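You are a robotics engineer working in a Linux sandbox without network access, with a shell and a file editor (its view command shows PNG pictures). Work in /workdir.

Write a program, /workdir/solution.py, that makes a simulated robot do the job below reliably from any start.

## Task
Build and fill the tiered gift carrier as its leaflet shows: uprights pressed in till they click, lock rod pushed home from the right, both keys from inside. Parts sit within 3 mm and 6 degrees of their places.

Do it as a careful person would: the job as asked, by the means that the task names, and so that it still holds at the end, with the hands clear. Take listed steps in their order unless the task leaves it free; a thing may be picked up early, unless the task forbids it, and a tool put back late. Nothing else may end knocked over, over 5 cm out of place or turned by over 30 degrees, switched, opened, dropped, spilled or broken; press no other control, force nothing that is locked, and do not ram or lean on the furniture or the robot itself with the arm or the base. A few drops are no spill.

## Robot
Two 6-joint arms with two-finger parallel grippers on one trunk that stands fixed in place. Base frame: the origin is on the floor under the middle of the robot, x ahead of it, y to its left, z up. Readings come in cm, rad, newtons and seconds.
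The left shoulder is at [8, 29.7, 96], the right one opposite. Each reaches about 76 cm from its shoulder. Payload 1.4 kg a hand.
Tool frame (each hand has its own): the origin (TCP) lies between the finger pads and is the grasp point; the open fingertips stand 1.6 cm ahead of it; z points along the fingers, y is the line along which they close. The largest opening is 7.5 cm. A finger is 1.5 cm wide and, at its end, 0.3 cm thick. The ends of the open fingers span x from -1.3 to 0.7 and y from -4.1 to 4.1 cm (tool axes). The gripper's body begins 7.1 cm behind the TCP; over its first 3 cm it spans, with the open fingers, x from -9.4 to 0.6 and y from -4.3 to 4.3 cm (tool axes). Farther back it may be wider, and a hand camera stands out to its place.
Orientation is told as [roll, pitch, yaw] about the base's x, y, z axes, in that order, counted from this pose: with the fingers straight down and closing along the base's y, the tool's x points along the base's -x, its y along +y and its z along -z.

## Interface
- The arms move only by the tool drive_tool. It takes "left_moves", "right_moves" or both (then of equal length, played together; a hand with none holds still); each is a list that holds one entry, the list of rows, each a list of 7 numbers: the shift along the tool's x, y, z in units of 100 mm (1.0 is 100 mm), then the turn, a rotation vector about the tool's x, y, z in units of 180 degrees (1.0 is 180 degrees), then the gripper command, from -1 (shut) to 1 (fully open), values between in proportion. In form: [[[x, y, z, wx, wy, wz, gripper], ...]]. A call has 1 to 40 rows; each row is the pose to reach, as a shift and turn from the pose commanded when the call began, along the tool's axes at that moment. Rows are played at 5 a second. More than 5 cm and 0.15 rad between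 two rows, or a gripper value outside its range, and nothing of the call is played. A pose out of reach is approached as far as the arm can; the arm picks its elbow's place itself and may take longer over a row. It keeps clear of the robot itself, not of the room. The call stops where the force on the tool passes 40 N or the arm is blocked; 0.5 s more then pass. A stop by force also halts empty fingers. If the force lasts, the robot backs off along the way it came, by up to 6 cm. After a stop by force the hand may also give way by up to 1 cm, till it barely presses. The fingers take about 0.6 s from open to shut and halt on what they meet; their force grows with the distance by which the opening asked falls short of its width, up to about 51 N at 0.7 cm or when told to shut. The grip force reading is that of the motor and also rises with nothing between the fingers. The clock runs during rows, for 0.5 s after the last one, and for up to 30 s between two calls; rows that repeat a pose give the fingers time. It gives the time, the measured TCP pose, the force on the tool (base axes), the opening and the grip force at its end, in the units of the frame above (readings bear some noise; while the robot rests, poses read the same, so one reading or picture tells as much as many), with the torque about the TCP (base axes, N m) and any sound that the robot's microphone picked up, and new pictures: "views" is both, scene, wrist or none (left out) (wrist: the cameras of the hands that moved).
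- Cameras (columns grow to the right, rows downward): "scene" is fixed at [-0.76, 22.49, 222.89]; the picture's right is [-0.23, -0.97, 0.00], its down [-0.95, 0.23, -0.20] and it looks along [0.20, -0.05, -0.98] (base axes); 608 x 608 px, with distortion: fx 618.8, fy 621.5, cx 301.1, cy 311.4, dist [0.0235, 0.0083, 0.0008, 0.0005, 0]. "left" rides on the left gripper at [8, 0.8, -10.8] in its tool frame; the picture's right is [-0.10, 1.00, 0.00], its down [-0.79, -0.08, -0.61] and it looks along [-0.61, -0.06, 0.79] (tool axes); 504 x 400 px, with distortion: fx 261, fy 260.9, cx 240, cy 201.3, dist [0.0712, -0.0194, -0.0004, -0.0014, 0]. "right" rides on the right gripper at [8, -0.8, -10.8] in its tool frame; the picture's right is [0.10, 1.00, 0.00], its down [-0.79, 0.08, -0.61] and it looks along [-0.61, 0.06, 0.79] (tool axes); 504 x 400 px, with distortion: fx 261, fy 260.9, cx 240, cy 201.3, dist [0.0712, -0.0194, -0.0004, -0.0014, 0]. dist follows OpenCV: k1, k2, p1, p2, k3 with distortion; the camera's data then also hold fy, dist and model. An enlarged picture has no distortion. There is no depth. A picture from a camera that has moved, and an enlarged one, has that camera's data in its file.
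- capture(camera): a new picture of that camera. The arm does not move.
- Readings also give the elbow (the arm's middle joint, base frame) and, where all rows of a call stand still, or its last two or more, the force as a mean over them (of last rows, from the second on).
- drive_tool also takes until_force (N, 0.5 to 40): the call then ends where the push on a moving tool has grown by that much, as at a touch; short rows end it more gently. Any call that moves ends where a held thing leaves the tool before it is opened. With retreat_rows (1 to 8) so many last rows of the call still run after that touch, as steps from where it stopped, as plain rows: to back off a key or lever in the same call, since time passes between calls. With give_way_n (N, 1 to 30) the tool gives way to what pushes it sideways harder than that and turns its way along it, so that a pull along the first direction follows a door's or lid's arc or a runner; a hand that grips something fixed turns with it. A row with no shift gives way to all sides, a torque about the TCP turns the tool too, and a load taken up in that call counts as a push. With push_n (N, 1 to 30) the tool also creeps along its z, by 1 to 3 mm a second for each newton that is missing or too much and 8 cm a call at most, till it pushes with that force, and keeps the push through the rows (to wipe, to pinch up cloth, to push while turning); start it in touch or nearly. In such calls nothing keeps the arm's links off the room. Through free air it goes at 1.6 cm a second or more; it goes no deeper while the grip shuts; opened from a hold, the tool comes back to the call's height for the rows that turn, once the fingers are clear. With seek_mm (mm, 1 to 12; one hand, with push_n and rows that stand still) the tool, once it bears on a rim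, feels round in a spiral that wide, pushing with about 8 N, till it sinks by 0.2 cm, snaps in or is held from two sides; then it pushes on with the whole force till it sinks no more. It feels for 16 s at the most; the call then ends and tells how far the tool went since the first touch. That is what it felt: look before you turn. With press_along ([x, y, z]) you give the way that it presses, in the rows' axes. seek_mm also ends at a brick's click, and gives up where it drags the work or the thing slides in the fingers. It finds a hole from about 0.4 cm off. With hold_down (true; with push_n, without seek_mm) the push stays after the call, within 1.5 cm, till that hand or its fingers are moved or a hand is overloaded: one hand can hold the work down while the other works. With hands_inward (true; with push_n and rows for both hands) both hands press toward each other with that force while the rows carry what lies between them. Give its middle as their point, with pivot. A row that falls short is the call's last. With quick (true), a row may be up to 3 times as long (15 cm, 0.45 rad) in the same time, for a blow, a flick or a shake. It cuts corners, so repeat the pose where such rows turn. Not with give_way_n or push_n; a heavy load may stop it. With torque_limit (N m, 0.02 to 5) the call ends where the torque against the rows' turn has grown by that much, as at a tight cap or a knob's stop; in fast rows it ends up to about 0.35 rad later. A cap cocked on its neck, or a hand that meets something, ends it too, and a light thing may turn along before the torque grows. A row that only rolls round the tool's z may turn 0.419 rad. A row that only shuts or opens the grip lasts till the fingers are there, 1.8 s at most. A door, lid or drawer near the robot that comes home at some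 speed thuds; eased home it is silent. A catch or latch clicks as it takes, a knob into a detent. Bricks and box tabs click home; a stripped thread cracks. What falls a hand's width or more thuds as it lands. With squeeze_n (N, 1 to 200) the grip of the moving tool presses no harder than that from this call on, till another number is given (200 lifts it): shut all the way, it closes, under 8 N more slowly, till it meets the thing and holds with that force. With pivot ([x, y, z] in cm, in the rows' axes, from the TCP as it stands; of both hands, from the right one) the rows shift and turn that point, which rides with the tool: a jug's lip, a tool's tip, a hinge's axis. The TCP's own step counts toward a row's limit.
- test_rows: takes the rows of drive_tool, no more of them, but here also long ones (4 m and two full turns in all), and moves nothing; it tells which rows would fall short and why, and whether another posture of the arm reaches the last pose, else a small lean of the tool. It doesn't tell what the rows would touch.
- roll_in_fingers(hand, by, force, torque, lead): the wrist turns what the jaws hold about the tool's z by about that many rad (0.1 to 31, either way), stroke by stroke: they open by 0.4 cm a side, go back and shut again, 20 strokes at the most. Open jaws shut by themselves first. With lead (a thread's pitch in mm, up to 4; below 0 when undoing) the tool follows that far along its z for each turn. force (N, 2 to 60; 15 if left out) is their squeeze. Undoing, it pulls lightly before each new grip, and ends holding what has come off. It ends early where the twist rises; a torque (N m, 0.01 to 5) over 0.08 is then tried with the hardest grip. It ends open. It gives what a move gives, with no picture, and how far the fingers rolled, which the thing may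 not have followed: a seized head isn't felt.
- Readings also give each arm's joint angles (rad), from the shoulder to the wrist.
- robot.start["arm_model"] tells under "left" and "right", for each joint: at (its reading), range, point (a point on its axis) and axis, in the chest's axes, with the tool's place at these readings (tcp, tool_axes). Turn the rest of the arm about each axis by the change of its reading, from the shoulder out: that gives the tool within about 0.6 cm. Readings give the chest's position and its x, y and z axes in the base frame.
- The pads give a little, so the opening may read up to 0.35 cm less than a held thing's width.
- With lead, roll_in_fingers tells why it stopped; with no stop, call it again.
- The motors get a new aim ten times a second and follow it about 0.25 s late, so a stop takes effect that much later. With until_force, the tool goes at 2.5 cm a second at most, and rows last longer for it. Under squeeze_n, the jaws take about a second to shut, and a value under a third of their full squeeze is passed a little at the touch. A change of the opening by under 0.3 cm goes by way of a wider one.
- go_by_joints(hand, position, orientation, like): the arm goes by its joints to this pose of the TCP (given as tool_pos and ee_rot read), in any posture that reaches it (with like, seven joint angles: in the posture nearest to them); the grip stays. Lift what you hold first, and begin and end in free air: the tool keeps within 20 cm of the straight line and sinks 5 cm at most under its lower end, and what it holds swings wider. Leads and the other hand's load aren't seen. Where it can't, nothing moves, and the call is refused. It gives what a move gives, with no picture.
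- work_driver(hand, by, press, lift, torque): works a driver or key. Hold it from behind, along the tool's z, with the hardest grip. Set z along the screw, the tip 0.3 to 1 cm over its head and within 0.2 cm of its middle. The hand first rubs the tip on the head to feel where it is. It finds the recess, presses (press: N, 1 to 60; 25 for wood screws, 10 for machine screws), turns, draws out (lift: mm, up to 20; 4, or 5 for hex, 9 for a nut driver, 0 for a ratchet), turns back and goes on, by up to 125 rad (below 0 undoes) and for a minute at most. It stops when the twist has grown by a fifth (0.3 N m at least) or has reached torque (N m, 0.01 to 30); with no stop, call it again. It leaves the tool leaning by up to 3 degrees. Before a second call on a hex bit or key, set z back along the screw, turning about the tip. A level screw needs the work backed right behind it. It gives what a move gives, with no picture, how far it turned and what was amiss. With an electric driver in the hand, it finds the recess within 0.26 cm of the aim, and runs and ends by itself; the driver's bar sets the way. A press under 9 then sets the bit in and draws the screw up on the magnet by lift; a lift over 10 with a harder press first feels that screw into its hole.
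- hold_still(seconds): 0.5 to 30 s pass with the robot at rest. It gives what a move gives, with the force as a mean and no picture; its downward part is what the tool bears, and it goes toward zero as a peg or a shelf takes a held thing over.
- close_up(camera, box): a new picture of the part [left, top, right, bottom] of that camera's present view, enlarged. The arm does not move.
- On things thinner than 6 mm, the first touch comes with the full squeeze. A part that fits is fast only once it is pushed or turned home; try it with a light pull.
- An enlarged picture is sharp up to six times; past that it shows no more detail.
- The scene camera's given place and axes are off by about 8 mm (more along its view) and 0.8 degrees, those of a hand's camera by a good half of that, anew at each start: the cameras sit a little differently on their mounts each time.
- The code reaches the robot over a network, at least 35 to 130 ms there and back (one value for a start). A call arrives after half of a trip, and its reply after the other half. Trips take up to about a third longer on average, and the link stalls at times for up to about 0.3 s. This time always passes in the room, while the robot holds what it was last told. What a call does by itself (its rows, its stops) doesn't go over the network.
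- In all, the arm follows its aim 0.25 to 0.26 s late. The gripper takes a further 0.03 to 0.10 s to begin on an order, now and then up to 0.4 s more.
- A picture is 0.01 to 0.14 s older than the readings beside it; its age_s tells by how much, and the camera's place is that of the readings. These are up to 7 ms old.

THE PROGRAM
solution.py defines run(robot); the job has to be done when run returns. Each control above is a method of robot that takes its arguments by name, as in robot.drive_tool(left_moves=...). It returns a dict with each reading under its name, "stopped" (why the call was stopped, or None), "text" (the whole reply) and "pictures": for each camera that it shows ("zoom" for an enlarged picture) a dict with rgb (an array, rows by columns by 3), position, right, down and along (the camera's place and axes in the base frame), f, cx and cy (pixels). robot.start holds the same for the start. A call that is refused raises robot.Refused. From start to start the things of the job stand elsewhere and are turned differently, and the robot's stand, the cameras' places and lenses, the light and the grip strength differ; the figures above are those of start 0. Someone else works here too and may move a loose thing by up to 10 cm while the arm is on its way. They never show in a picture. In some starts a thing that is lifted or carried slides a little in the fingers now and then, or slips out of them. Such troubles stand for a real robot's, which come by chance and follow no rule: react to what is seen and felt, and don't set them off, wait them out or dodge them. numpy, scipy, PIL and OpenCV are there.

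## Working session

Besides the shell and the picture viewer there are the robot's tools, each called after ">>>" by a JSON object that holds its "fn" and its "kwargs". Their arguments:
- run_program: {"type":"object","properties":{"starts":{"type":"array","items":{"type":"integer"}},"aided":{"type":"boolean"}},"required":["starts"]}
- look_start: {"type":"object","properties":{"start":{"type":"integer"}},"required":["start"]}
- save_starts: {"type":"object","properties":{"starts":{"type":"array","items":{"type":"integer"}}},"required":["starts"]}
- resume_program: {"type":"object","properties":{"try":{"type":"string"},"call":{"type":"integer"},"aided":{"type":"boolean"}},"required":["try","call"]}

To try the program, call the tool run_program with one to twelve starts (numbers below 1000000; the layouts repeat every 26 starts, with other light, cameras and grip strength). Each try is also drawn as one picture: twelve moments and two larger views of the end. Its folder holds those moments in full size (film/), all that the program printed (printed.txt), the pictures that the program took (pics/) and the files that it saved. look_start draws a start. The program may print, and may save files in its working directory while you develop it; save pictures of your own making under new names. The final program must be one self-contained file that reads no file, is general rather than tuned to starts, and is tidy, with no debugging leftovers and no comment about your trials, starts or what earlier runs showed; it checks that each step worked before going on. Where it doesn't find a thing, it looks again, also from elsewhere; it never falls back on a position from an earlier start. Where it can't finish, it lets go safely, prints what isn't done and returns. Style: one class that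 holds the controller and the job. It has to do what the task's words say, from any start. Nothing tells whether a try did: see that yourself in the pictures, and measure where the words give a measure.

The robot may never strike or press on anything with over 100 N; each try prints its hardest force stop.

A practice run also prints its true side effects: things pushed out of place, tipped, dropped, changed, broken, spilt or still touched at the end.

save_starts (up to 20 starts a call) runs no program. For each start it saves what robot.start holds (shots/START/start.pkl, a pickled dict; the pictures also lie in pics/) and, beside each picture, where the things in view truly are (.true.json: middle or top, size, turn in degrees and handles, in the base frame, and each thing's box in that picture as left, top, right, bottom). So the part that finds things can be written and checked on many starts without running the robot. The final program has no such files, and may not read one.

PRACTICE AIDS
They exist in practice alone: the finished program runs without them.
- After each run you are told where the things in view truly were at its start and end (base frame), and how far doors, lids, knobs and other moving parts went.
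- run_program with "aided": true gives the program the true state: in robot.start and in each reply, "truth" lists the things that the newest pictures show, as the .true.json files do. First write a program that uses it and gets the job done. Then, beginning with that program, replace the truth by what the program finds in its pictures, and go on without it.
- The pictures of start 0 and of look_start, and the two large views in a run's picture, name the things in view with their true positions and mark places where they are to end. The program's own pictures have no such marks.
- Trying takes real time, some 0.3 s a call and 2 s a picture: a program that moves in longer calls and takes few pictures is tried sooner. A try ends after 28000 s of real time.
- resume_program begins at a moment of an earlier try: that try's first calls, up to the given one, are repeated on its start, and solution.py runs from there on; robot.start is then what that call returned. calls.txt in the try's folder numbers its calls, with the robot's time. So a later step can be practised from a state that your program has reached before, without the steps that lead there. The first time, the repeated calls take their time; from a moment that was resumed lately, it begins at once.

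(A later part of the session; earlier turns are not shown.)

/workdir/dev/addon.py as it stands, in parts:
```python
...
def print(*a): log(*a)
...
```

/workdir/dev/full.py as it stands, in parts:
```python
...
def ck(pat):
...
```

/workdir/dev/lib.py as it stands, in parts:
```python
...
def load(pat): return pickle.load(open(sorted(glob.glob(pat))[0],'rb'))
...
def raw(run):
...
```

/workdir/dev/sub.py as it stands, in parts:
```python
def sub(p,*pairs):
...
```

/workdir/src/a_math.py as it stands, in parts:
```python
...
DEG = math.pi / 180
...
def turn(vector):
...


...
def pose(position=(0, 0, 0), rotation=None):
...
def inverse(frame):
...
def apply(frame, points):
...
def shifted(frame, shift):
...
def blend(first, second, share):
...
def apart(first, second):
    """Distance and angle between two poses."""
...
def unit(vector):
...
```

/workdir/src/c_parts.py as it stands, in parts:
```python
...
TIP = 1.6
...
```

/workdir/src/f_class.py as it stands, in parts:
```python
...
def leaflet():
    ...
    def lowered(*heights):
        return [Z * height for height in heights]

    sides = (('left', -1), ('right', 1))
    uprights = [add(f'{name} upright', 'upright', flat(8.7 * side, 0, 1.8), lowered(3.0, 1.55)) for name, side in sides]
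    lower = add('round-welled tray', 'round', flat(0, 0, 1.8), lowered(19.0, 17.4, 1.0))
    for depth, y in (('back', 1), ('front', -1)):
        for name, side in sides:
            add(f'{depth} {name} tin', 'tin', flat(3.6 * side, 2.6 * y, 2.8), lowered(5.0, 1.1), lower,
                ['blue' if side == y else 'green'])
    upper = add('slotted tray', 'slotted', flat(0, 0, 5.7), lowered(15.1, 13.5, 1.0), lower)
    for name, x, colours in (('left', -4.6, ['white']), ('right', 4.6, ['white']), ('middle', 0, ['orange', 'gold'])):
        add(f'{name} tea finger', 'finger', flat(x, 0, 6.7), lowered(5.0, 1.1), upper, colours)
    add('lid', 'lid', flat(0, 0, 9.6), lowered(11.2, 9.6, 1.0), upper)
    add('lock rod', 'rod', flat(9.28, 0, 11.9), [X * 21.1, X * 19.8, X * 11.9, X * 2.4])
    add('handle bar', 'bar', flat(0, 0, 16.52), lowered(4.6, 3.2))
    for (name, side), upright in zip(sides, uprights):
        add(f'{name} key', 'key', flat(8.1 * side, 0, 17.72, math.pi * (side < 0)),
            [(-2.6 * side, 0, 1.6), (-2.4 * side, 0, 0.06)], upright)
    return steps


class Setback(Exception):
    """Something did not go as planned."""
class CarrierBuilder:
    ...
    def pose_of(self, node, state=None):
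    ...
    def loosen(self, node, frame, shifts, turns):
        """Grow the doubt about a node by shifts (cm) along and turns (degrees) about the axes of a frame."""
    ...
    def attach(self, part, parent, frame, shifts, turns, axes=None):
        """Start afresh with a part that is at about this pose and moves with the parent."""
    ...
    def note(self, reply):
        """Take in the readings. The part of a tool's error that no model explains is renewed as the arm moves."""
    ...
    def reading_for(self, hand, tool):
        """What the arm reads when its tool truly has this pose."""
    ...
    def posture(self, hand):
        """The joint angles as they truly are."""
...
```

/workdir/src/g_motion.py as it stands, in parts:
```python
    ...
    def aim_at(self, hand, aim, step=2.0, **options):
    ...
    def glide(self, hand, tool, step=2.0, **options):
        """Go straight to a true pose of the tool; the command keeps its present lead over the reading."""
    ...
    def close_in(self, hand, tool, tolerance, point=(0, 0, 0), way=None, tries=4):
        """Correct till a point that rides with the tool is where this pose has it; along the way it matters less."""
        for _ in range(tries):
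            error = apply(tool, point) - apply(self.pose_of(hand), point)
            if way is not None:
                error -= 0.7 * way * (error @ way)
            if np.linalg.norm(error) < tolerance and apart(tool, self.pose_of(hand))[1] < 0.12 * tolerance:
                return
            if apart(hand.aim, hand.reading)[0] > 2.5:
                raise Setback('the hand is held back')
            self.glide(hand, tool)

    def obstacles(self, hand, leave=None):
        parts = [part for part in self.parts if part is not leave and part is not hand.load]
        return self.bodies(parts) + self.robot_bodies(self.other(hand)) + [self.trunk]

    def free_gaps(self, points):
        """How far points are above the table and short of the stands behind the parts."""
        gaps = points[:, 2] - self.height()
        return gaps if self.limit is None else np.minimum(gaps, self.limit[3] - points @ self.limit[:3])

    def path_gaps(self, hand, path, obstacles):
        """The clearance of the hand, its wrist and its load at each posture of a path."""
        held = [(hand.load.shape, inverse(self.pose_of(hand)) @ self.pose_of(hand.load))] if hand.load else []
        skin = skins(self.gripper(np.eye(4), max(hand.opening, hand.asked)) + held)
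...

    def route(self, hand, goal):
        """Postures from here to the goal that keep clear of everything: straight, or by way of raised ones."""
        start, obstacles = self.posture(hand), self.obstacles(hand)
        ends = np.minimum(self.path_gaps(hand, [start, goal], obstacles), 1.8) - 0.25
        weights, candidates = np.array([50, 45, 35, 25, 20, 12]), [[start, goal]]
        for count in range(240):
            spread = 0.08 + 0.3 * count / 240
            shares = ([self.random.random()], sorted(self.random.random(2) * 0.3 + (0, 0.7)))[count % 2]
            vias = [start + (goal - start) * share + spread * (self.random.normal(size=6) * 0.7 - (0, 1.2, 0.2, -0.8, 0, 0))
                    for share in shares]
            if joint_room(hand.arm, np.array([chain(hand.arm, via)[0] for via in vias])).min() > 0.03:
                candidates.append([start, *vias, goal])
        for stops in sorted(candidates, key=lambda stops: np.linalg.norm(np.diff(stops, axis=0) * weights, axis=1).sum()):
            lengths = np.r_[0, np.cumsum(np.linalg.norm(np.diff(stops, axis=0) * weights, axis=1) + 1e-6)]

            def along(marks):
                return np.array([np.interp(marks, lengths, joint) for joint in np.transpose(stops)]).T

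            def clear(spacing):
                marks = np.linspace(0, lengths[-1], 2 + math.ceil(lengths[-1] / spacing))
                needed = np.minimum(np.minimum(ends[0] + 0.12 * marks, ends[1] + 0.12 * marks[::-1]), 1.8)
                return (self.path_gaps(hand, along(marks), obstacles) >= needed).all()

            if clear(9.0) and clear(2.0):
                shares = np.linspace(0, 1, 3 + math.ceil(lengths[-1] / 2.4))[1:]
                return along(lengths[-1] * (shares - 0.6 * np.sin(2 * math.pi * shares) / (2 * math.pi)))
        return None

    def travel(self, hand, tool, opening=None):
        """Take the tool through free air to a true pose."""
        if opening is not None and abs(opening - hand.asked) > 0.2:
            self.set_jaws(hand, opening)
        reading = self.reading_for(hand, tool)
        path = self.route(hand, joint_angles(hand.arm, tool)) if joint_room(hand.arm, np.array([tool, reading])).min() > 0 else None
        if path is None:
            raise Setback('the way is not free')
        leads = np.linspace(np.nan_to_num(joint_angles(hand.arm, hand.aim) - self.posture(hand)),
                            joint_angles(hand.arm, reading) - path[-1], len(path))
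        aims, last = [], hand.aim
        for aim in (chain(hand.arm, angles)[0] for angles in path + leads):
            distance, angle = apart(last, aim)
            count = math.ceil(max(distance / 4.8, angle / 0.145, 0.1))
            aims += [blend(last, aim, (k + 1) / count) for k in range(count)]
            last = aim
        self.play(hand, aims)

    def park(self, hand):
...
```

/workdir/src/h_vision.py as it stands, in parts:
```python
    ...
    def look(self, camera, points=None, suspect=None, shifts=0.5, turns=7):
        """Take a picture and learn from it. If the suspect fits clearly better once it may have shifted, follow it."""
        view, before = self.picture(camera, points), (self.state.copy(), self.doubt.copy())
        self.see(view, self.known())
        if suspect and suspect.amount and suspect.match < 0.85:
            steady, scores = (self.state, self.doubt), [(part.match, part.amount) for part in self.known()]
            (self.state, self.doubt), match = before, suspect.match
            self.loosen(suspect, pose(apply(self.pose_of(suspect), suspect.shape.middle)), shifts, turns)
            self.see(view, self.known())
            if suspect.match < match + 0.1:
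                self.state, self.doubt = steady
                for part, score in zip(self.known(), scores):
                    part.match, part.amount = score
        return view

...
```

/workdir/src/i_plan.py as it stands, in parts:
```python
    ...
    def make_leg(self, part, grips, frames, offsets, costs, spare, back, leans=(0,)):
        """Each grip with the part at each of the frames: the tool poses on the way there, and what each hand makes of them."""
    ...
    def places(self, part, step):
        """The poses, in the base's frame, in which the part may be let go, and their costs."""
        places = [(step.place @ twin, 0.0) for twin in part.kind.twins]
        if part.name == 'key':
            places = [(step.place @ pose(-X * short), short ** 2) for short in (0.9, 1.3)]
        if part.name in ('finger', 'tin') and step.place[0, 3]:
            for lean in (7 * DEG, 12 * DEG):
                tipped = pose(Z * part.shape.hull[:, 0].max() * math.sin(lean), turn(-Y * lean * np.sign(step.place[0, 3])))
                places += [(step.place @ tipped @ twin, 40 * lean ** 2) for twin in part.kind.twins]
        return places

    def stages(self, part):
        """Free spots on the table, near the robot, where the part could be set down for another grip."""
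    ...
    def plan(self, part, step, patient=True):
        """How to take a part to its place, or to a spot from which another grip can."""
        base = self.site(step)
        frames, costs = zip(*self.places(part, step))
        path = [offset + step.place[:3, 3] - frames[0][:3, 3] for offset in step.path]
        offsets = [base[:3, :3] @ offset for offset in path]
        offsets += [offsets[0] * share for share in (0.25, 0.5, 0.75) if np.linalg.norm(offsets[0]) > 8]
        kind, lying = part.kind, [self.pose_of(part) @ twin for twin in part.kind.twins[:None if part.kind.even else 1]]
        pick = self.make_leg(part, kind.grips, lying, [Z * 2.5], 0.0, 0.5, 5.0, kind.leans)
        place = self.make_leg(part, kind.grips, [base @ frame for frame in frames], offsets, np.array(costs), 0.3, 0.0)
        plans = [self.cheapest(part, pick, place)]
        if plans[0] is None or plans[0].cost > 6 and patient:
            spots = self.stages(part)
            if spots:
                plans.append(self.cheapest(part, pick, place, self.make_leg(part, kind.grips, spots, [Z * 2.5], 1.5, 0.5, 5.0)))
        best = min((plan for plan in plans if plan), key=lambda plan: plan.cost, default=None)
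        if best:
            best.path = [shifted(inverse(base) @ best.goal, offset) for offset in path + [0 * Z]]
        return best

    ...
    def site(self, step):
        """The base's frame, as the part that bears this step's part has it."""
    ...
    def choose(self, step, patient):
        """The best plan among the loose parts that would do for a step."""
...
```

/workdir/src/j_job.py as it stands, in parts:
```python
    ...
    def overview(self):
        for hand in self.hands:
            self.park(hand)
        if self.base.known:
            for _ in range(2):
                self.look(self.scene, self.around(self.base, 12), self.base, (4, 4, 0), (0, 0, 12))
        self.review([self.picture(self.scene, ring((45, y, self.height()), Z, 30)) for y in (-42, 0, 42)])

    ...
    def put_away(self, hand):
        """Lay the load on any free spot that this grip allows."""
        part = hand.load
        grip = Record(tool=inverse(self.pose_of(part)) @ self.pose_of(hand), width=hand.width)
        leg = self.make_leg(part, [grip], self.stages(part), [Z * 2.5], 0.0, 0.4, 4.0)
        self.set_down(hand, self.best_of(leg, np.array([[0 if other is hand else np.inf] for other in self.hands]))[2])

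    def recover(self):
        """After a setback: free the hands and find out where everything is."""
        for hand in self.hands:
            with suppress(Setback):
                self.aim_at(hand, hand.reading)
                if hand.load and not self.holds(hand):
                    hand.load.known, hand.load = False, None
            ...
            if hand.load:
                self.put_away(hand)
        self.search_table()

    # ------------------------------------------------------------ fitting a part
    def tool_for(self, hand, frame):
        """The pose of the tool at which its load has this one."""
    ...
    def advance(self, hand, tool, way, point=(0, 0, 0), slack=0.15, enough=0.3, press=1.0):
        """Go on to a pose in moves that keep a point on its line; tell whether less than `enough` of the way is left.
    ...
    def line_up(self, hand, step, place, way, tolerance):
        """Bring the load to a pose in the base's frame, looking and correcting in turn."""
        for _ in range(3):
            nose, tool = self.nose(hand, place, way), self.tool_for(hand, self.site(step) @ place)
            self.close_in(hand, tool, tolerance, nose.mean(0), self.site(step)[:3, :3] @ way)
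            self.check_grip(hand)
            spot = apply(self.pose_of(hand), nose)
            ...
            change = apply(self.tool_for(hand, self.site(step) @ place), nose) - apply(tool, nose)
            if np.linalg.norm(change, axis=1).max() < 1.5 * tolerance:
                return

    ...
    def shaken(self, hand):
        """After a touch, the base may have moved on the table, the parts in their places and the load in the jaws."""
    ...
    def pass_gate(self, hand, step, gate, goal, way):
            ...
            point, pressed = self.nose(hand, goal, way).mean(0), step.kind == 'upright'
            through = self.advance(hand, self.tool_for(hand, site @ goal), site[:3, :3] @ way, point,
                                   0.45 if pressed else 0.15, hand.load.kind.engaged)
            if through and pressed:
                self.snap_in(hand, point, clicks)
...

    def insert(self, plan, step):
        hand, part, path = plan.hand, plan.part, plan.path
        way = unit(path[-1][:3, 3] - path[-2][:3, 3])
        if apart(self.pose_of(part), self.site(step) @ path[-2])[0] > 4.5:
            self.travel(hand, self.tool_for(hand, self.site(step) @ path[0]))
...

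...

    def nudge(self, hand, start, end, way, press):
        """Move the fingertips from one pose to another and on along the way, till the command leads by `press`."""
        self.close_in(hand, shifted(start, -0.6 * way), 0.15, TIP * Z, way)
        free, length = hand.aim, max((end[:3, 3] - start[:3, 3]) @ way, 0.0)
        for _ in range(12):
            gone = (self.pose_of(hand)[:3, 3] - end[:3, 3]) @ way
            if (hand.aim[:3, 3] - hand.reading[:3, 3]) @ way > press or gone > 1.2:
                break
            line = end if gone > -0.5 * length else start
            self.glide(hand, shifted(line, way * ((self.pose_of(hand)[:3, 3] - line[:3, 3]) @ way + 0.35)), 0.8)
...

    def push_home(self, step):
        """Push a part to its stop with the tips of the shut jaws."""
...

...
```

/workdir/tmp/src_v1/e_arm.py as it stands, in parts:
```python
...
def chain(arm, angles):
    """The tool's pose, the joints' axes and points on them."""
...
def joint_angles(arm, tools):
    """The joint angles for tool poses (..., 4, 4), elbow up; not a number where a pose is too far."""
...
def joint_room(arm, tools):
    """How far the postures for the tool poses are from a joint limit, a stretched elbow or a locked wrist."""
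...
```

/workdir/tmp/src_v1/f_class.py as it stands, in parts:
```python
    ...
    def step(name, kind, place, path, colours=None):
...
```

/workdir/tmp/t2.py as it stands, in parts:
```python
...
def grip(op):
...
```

```bash
cd /workdir && cat > dev/slides.py <<'E'
# slides.py run : jumps of the load's true pose relative to the hand's reading
exec(open('/workdir/dev/lib.py').read()); import sys
for run in sys.argv[1:]:
  R=raw(run); last=None; rep={e['n']:e['r'] for e in R if e['name']=='drive_tool'}
  for e in R:
    if e['name']!='aim': continue
    if not e['load'] : last=None; continue
    T=rep.get(e['n'],{}).get('truth')
    if not T: continue
    t=min(T,key=lambda t:np.linalg.norm(np.array(t['centre'])-e['reading'][:3,3])+100*(dict(round='round',slotted='slotted',upright='upright').get(e['load'],e['load']) not in t['name']))
    p=apply(inverse(e['reading']),t['centre']); h=np.ptp(t['foot_top_z'])
    if last and np.linalg.norm(p-last[0])<5 and apart(last[3],e['reading'])[1]<0.1 and (np.linalg.norm(p-last[0])>0.35 or abs(t['tilt']-last[1])>3): print(run,e['n'],e['load'],'d',np.round(p-last[0],2),'tilt',last[1],t['tilt'])
    last=(p,t['tilt'],h,e['reading'])
E
python3 dev/slides.py 024 023 017 018 020 | head -40
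python3 - <<'E'
import collections
T=collections.Counter();N=collections.Counter();p=0
for l in open('/workdir/runs/024_start3/log.txt'):
    w=l.split()
    if w and w[0].isdigit(): k=w[3]+(' '+w[4] if w[3]=='see' else ''); T[k]+=int(w[2])-p; N[k]+=1; p=int(w[2])
print([(k,v,N[k]) for k,v in T.most_common(8)])
E
cat > tmp/t20.py <<'E'
exec(open('dev/full.py').read())
c=ck('runs/024*/ck_0154*'); step=c.steps[3]
plan=c.choose(step,True); H=plan.hand; part=plan.part
R=raw('024'); c.note([x['r'] for x in R if x['n']==169 and x['name']=='drive_tool'][-1])
tool=c.pose_of(H); c.attach(part,H,tool@inverse(plan.grip.tool),.1,1); H.load=part; H.asked=0
goal=c.tool_for(H,c.site(step)@plan.path[0]); rd=c.reading_for(H,goal)
print(goal[:3,3],goal[:3,2],joint_room(H.arm,np.array([goal,rd])),joint_angles(H.arm,goal),c.posture(H))
ob=c.obstacles(H); g=joint_angles(H.arm,goal)
print(c.path_gaps(H,np.linspace(c.posture(H),g,15),ob))
for k in range(4): t=time.time(); print(c.route(H,g) is not None,time.time()-t)
E
python3 tmp/t20.py
```

```text
024 483 finger d [-0.04  0.25 -0.23] tilt 0 5
024 598 lid d [-0.22  0.28  0.09] tilt 2 1
023 75 upright d [ 0.02  0.05 -0.87] tilt 0 0
023 76 upright d [-0.26 -0.39 -0.72] tilt 0 0
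023 77 upright d [-0.75  0.43 -1.4 ] tilt 0 0
023 96 upright d [-0.52  0.23  0.18] tilt 0 0
023 99 upright d [-1.53 -0.36 -0.81] tilt 0 0
023 105 upright d [-0.71  0.01 -0.29] tilt 0 0
017 200 tin d [ 0.11 -0.09  0.18] tilt 7 0
017 232 tin d [0.14 0.07 0.33] tilt 8 0
017 262 tin d [-0.16 -0.23  0.07] tilt 8 0
017 329 finger d [ 0.34 -0.03  0.18] tilt 7 0
017 354 finger d [0.46 0.04 0.19] tilt 7 0
018 410 lid d [-0.13  0.35  0.41] tilt 3 2
018 428 lid d [ 0.25  0.25 -0.08] tilt 0 1
018 500 rod d [-0.01 -0.17  0.16] tilt 29 15
018 517 bar d [-0.12 -0.    0.  ] tilt 1 5
018 529 bar d [0.13 0.02 0.13] tilt 5 0
[('mv', 826, 539), ('see scene', 124, 87), ('>do', 123, 14), ('see left', 117, 125), ('see right', 90, 77), ('plan', 15, 18), ('SETBACK', 5, 11), ('off', 3, 41)]
[49.637 10.135 84.665] [ 0.078  0.069 -0.995] [0.185 0.176] [ 0.549  0.808  1.248  1.056  1.671 -1.875] [-0.715  0.669  1.702  0.803  1.478  1.287]
[ 2.5    2.5    2.5    2.5    2.5    2.5    2.5    2.5    2.5    2.5   -0.36  -0.59  -0.599 -0.584  1.223]
False 2.6335463523864746
False 2.3537752628326416
False 2.7523722648620605
False 2.556166648864746
```

```bash
cd /workdir && python3 - <<'E'
exec(open('dev/sub.py').read())
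s=open('src/g_motion.py').read()
a=s.index('    def route('); b=s.index('    def travel(')
s=s[:a]+'''    def detours(self, hand, start, goal):
        """Ways (lists of postures) from start to goal: straight, by raised postures, and by poses backed off the ends."""
        ways, ends = [[start, goal]], [chain(hand.arm, angles)[0] for angles in (start, goal)]
        for count in range(300):
            spread = 0.08 + 0.3 * count / 300
            shares = ([self.random.random()], sorted(self.random.random(2) * 0.3 + (0, 0.7)))[count % 2]
            vias = [start + (goal - start) * share + spread * (self.random.normal(size=6) * 0.7 - (0, 1.2, 0.2, -0.8, 0, 0))
                    for share in shares]
            if count % 3 == 0:
                first, last = (joint_angles(hand.arm, shifted(end, self.random.uniform(0, 14) * Z - self.random.uniform(0, 8) * end[:3, 2]))
                               for end in ends)
                vias = ([first, last], [first, *vias[-1:], last], [*vias[:1], last], [first, *vias[-1:]])[count % 4]
            if np.isfinite(vias).all() and joint_room(hand.arm, np.array([chain(hand.arm, via)[0] for via in vias])).min() > 0.03:
                ways.append([start, *vias, goal])
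        return ways

    def route(self, hand, goal):
        """Postures from here to the goal: the shortest way that keeps well clear of everything, or else the freest."""
        start, obstacles = self.posture(hand), self.obstacles(hand)
        ends = np.minimum(self.path_gaps(hand, [start, goal], obstacles), 1.8) - 0.25

        def lengths(way):
            return np.r_[0, np.cumsum(np.linalg.norm(np.diff(way, axis=0) * (50, 45, 35, 25, 20, 12), axis=1) + 1e-6)]

        def along(way, shares):
            return np.array([np.interp(shares * lengths(way)[-1], lengths(way), joint) for joint in np.transpose(way)]).T

        def want(way, spacing):
            length = lengths(way)[-1]
            shares = np.linspace(0, 1, 2 + math.ceil(length / spacing))
            needed = np.minimum(np.minimum(ends[0] + 0.12 * length * shares, ends[1] + 0.12 * length * shares[::-1]), 1.8)
            return ((needed - self.path_gaps(hand, along(way, shares), obstacles)) / np.maximum(needed, 0.3)).max()

        best, least = None, 0.6
        for way in sorted(self.detours(hand, start, goal), key=lambda way: lengths(way)[-1]):
            if least > 0 and want(way, 9.0) < least - 0.03 and (lack := want(way, 2.0)) < least:
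                best, least = way, lack
        if best is None:
            raise Setback('the way is not free')
        shares = np.linspace(0, 1, 3 + math.ceil(lengths(best)[-1] / (2.4 if least <= 0 else 1.6)))[1:]
        return along(best, shares - 0.6 * np.sin(2 * math.pi * shares) / (2 * math.pi))

'''+s[b:]
open('src/g_motion.py','w').write(s)
sub('src/g_motion.py',"""        path = self.route(hand, joint_angles(hand.arm, tool)) if joint_room(hand.arm, np.array([tool, reading])).min() > 0 else None
        if path is None:
            raise Setback('the way is not free')
""","""        if joint_room(hand.arm, np.array([tool, reading])).min() < 0:
            raise Setback('the arm does not reach')
        path = self.route(hand, joint_angles(hand.arm, tool))
""","if least > 0 and want(way, 9.0) < least - 0.03 and","if least > 0 and want(way, 9.0) < max(least - 0.03, 0) and",
'''        """Correct till a point that rides with the tool is where this pose has it; along the way it matters less."""
        for _ in range(tries):
''','''        """Correct till a point that rides with the tool is where this pose has it; along the way it matters less.

        False if something holds the hand back.
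        """
        free = hand.aim[:3, 3] - hand.reading[:3, 3]
        for _ in range(tries):
''',"""                return
            if apart(hand.aim, hand.reading)[0] > 2.5:
                raise Setback('the hand is held back')
            self.glide(hand, tool)
""","""                break
            self.glide(hand, tool)
            if np.linalg.norm(hand.aim[:3, 3] - hand.reading[:3, 3] - free) > 1.1:
                return False
        return True

    def feel(self, hand, tool, way, press, reach):
        \"\"\"Go on along the line through a pose till the command leads by `press`, or to `reach` beyond that pose.\"\"\"
        for _ in range(12):
            gone = (self.pose_of(hand)[:3, 3] - tool[:3, 3]) @ way
            if (hand.aim[:3, 3] - hand.reading[:3, 3]) @ way > press or gone > reach:
                break
            self.glide(hand, shifted(tool, way * (gone + 0.35)), 0.8)
""")
sub('src/h_vision.py',"""            self.loosen(suspect, pose(apply(self.pose_of(suspect), suspect.shape.middle)), shifts, turns)
""","""            if suspect.parent.arm:
                self.loosen(suspect, self.pose_of(suspect.parent) @ pose(Z), (0.4, 0.02, 0.4), (0.7, 8, 0.7))
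            else:
                self.loosen(suspect, pose(apply(self.pose_of(suspect), suspect.shape.middle)), shifts, turns)
""")
sub('src/f_class.py',"2.8), lowered(5.0, 1.1)","2.8), lowered(5.0, 1.3)","6.7), lowered(5.0, 1.1)","6.7), lowered(5.0, 1.3)","lowered(4.6, 3.2)","lowered(4.8, 3.35)","(-2.4 * side, 0, 0.06)]","(-2.5 * side, 0, 0.3)]")
sub('src/i_plan.py',"[(step.place @ pose(-X * short), short ** 2) for short in (0.9, 1.3)]","[(step.place @ pose((-short, 0, 0.06), turn(Y * 2 * DEG)), short ** 2) for short in (0.9, 1.3)]",
"path = [offset + step.place[:3, 3] - frames[0][:3, 3] for offset in step.path]","path = [offset + (step.place[:3, 3] - frames[0][:3, 3]) * (1, 1, 0) for offset in step.path]")
s=open('src/j_job.py').read()
a=s.index('    def nudge('); b=s.index('    def push_home(')
s=s[:a]+'''    def nudge(self, hand, start, end, way, press):
        """Push with the fingertips from one pose to another and on to a stop, then come back."""
        self.close_in(hand, shifted(start, -0.6 * way), 0.15, TIP * Z, way)
        free = hand.aim
        self.feel(hand, start, way, press, 0.5 * (end[:3, 3] - start[:3, 3]) @ way)
        self.feel(hand, end, way, press, 1.2)
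        self.aim_at(hand, free, 0.8)

'''+s[b:]
open('src/j_job.py','w').write(s)
sub('src/j_job.py',"""        for hand in self.hands:
            self.park(hand)
        if self.base.known:""","""        for hand in self.hands:
            if not hand.load:
                self.park(hand)
        if self.base.known:""",
"""                self.aim_at(hand, hand.reading)
                if hand.load and not""","""                if apart(hand.aim, hand.reading)[0] > 1.1:
                    self.aim_at(hand, blend(hand.aim, hand.reading, 0.7))
                if hand.load and not""",
"""                self.put_away(hand)
""","""                self.put_away(hand)
                self.overview()
""","""        leg = self.make_leg(part, [grip], self.stages(part), [Z * 2.5], 0.0, 0.4, 4.0)
""","""        spots = self.stages(part)
        leg = self.make_leg(part, [grip], spots, [Z * 2.5], [0.02 * apart(spot, self.pose_of(part))[0] for spot in spots], 0.4, 4.0)
""","""        for _ in range(3):
            nose, tool = self.nose(hand, place, way), self.tool_for(hand, self.site(step) @ place)
            self.close_in(hand, tool, tolerance, nose.mean(0), self.site(step)[:3, :3] @ way)
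""","""        heading = self.site(step)[:3, :3] @ way
        for _ in range(4):
            nose, tool, free = self.nose(hand, place, way), self.tool_for(hand, self.site(step) @ place), hand.aim @ inverse(hand.reading)
            if joint_room(hand.arm, tool) < 0:
                raise Setback('the arm does not reach')
            there = self.close_in(hand, tool, tolerance, nose.mean(0), heading)
            if not there:
                self.aim_at(hand, shifted(free @ hand.reading, -0.9 * heading), 0.8)
                self.shaken(hand)
""","            if np.linalg.norm(change, axis=1).max() < 1.5 * tolerance:","            if there and np.linalg.norm(change, axis=1).max() < 1.5 * tolerance:",
"""            through = self.advance(hand, self.tool_for(hand, site @ goal), site[:3, :3] @ way, point,
                                   0.45 if pressed else 0.15, hand.load.kind.engaged)
""","""            tool = self.tool_for(hand, site @ goal)
            if step.kind == 'key':
                self.feel(hand, self.pose_of(hand), -Z, 0.6, 0.8)
                self.aim_at(hand, shifted(hand.aim, 0.3 * Z))
                tool[2, 3] = self.pose_of(hand)[2, 3]
            through = self.advance(hand, tool, site[:3, :3] @ way, point, 0.45 if pressed else 0.15, hand.load.kind.engaged)
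""","""        way = unit(path[-1][:3, 3] - path[-2][:3, 3])
""","""        way = np.round(unit(path[-1][:3, 3] - path[-2][:3, 3]))
""")
E
./mk.sh; python3 tmp/t20.py | tail -4
```

```text
1758 solution.py
True 3.1076886653900146
True 3.2435128688812256
True 2.86362624168396
True 2.999589443206787
```

```bash
cd /workdir && ls && wc -l src/* && cat mk.sh sm lg
```

```text
dev
lg
mk.sh
pics
runs
shots
sm
solution.py
src
start0
tmp
   93 src/a_math.py
  117 src/b_shapes.py
  222 src/c_parts.py
  205 src/d_fit.py
   82 src/e_arm.py
   81 src/e_find.py
  168 src/f_class.py
  142 src/g_motion.py
  112 src/h_vision.py
  143 src/i_plan.py
  390 src/j_job.py
 1755 total
#!/bin/bash
# mk.sh -> development build; mk.sh final -> the plain program
cd /workdir; cat src/[a-z]_*.py > solution.py
[ "$1" = final ] || printf "\n\nexec(compile(open('/workdir/dev/addon.py').read(), 'addon', 'exec'))\n" >> solution.py
python3 -m pyflakes solution.py 2>/dev/null; python3 -c "compile(open('solution.py').read(),'s','exec')"; wc -l solution.py
#!/bin/bash
# sm run : one line a step (V=1), else only the troubles
for r in $(ls -d /workdir/runs/$1*); do python3 - $r <<'PY'
import sys,re,os
out=[];adv=None;V=os.environ.get('V');n=0;w=[0,0,0];T=0
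for l in open(sys.argv[1]+'/log.txt'):
    w=l.split()
    if not w or not w[0].isdigit():
        if 'Error' in l: out.append('\n'+l.strip()[:150])
        continue
    n=int(w[0]); t=' '.join(w[3:]); T=w[2]
    if t.startswith('>do'): out.append('\n%d %s:'%(n,t[4:]))
    elif t.startswith('plan'): out.append('NOPLAN' if 'None' in t else re.sub(r"plan \('(.)\w+', 'cost ([\d.]+)', '(\w?)\w*', 'w', ([\d.]+).*",r"\1\2\3/w\4",t))
    elif t.startswith('>advance'): adv=n
    elif t.startswith('<advance'): out.append('a%d%s'%(n-adv,'' if w[4]=='True' else 'FAIL'))
    elif t.startswith('SETBACK'):
        if not out or not out[-1].startswith('!%d'%n): out.append('!%d %s!'%(n,t[8:90]))
    elif t.startswith('DONE'): out.append('= '+re.sub(r'(?<!\d)0\.','.',t[t.index('['):]))
    elif t.startswith(('>push','>observe','>recover','>put_away','>set_down','>scan','NOTE')): out.append(t.split()[0] if not t.startswith('NOTE') else t)
    if 'heard' in t: out.append('~'+re.search(r'heard: (\w+)',t).group(1))
L=' '.join(out).split('\n')
def odd(l): return '!' in l or 'FAIL' in l or 'Error' in l or 'NOTE' in l or 'thud' in l or re.search(r' a\d\d',l) or l.count('>scan')>4
print('==',os.path.basename(sys.argv[1]),'calls',n,'real',T,'done',sum(' = ' in l for l in L))
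for l in L:
    if l.strip() and (V or odd(l)): print(l[:int(os.environ.get('W',420))])
PY
done
#!/bin/bash
# lg [run] from to : compact log
r=$(ls -d /workdir/runs/$1* | tail -1); awk -v a=${2:-0} -v b=${3:-99999} '($1+0>=a && $1+0<=b) || $1+0==0' $r/log.txt | sed -E 's/^ *([0-9]+) +[0-9.]+ +([0-9]+) +/\1 /; s/ +/ /g; s/([^0-9])0\.([0-9][0-9])/\1.\2/g' | cut -c1-${W:-210}
```

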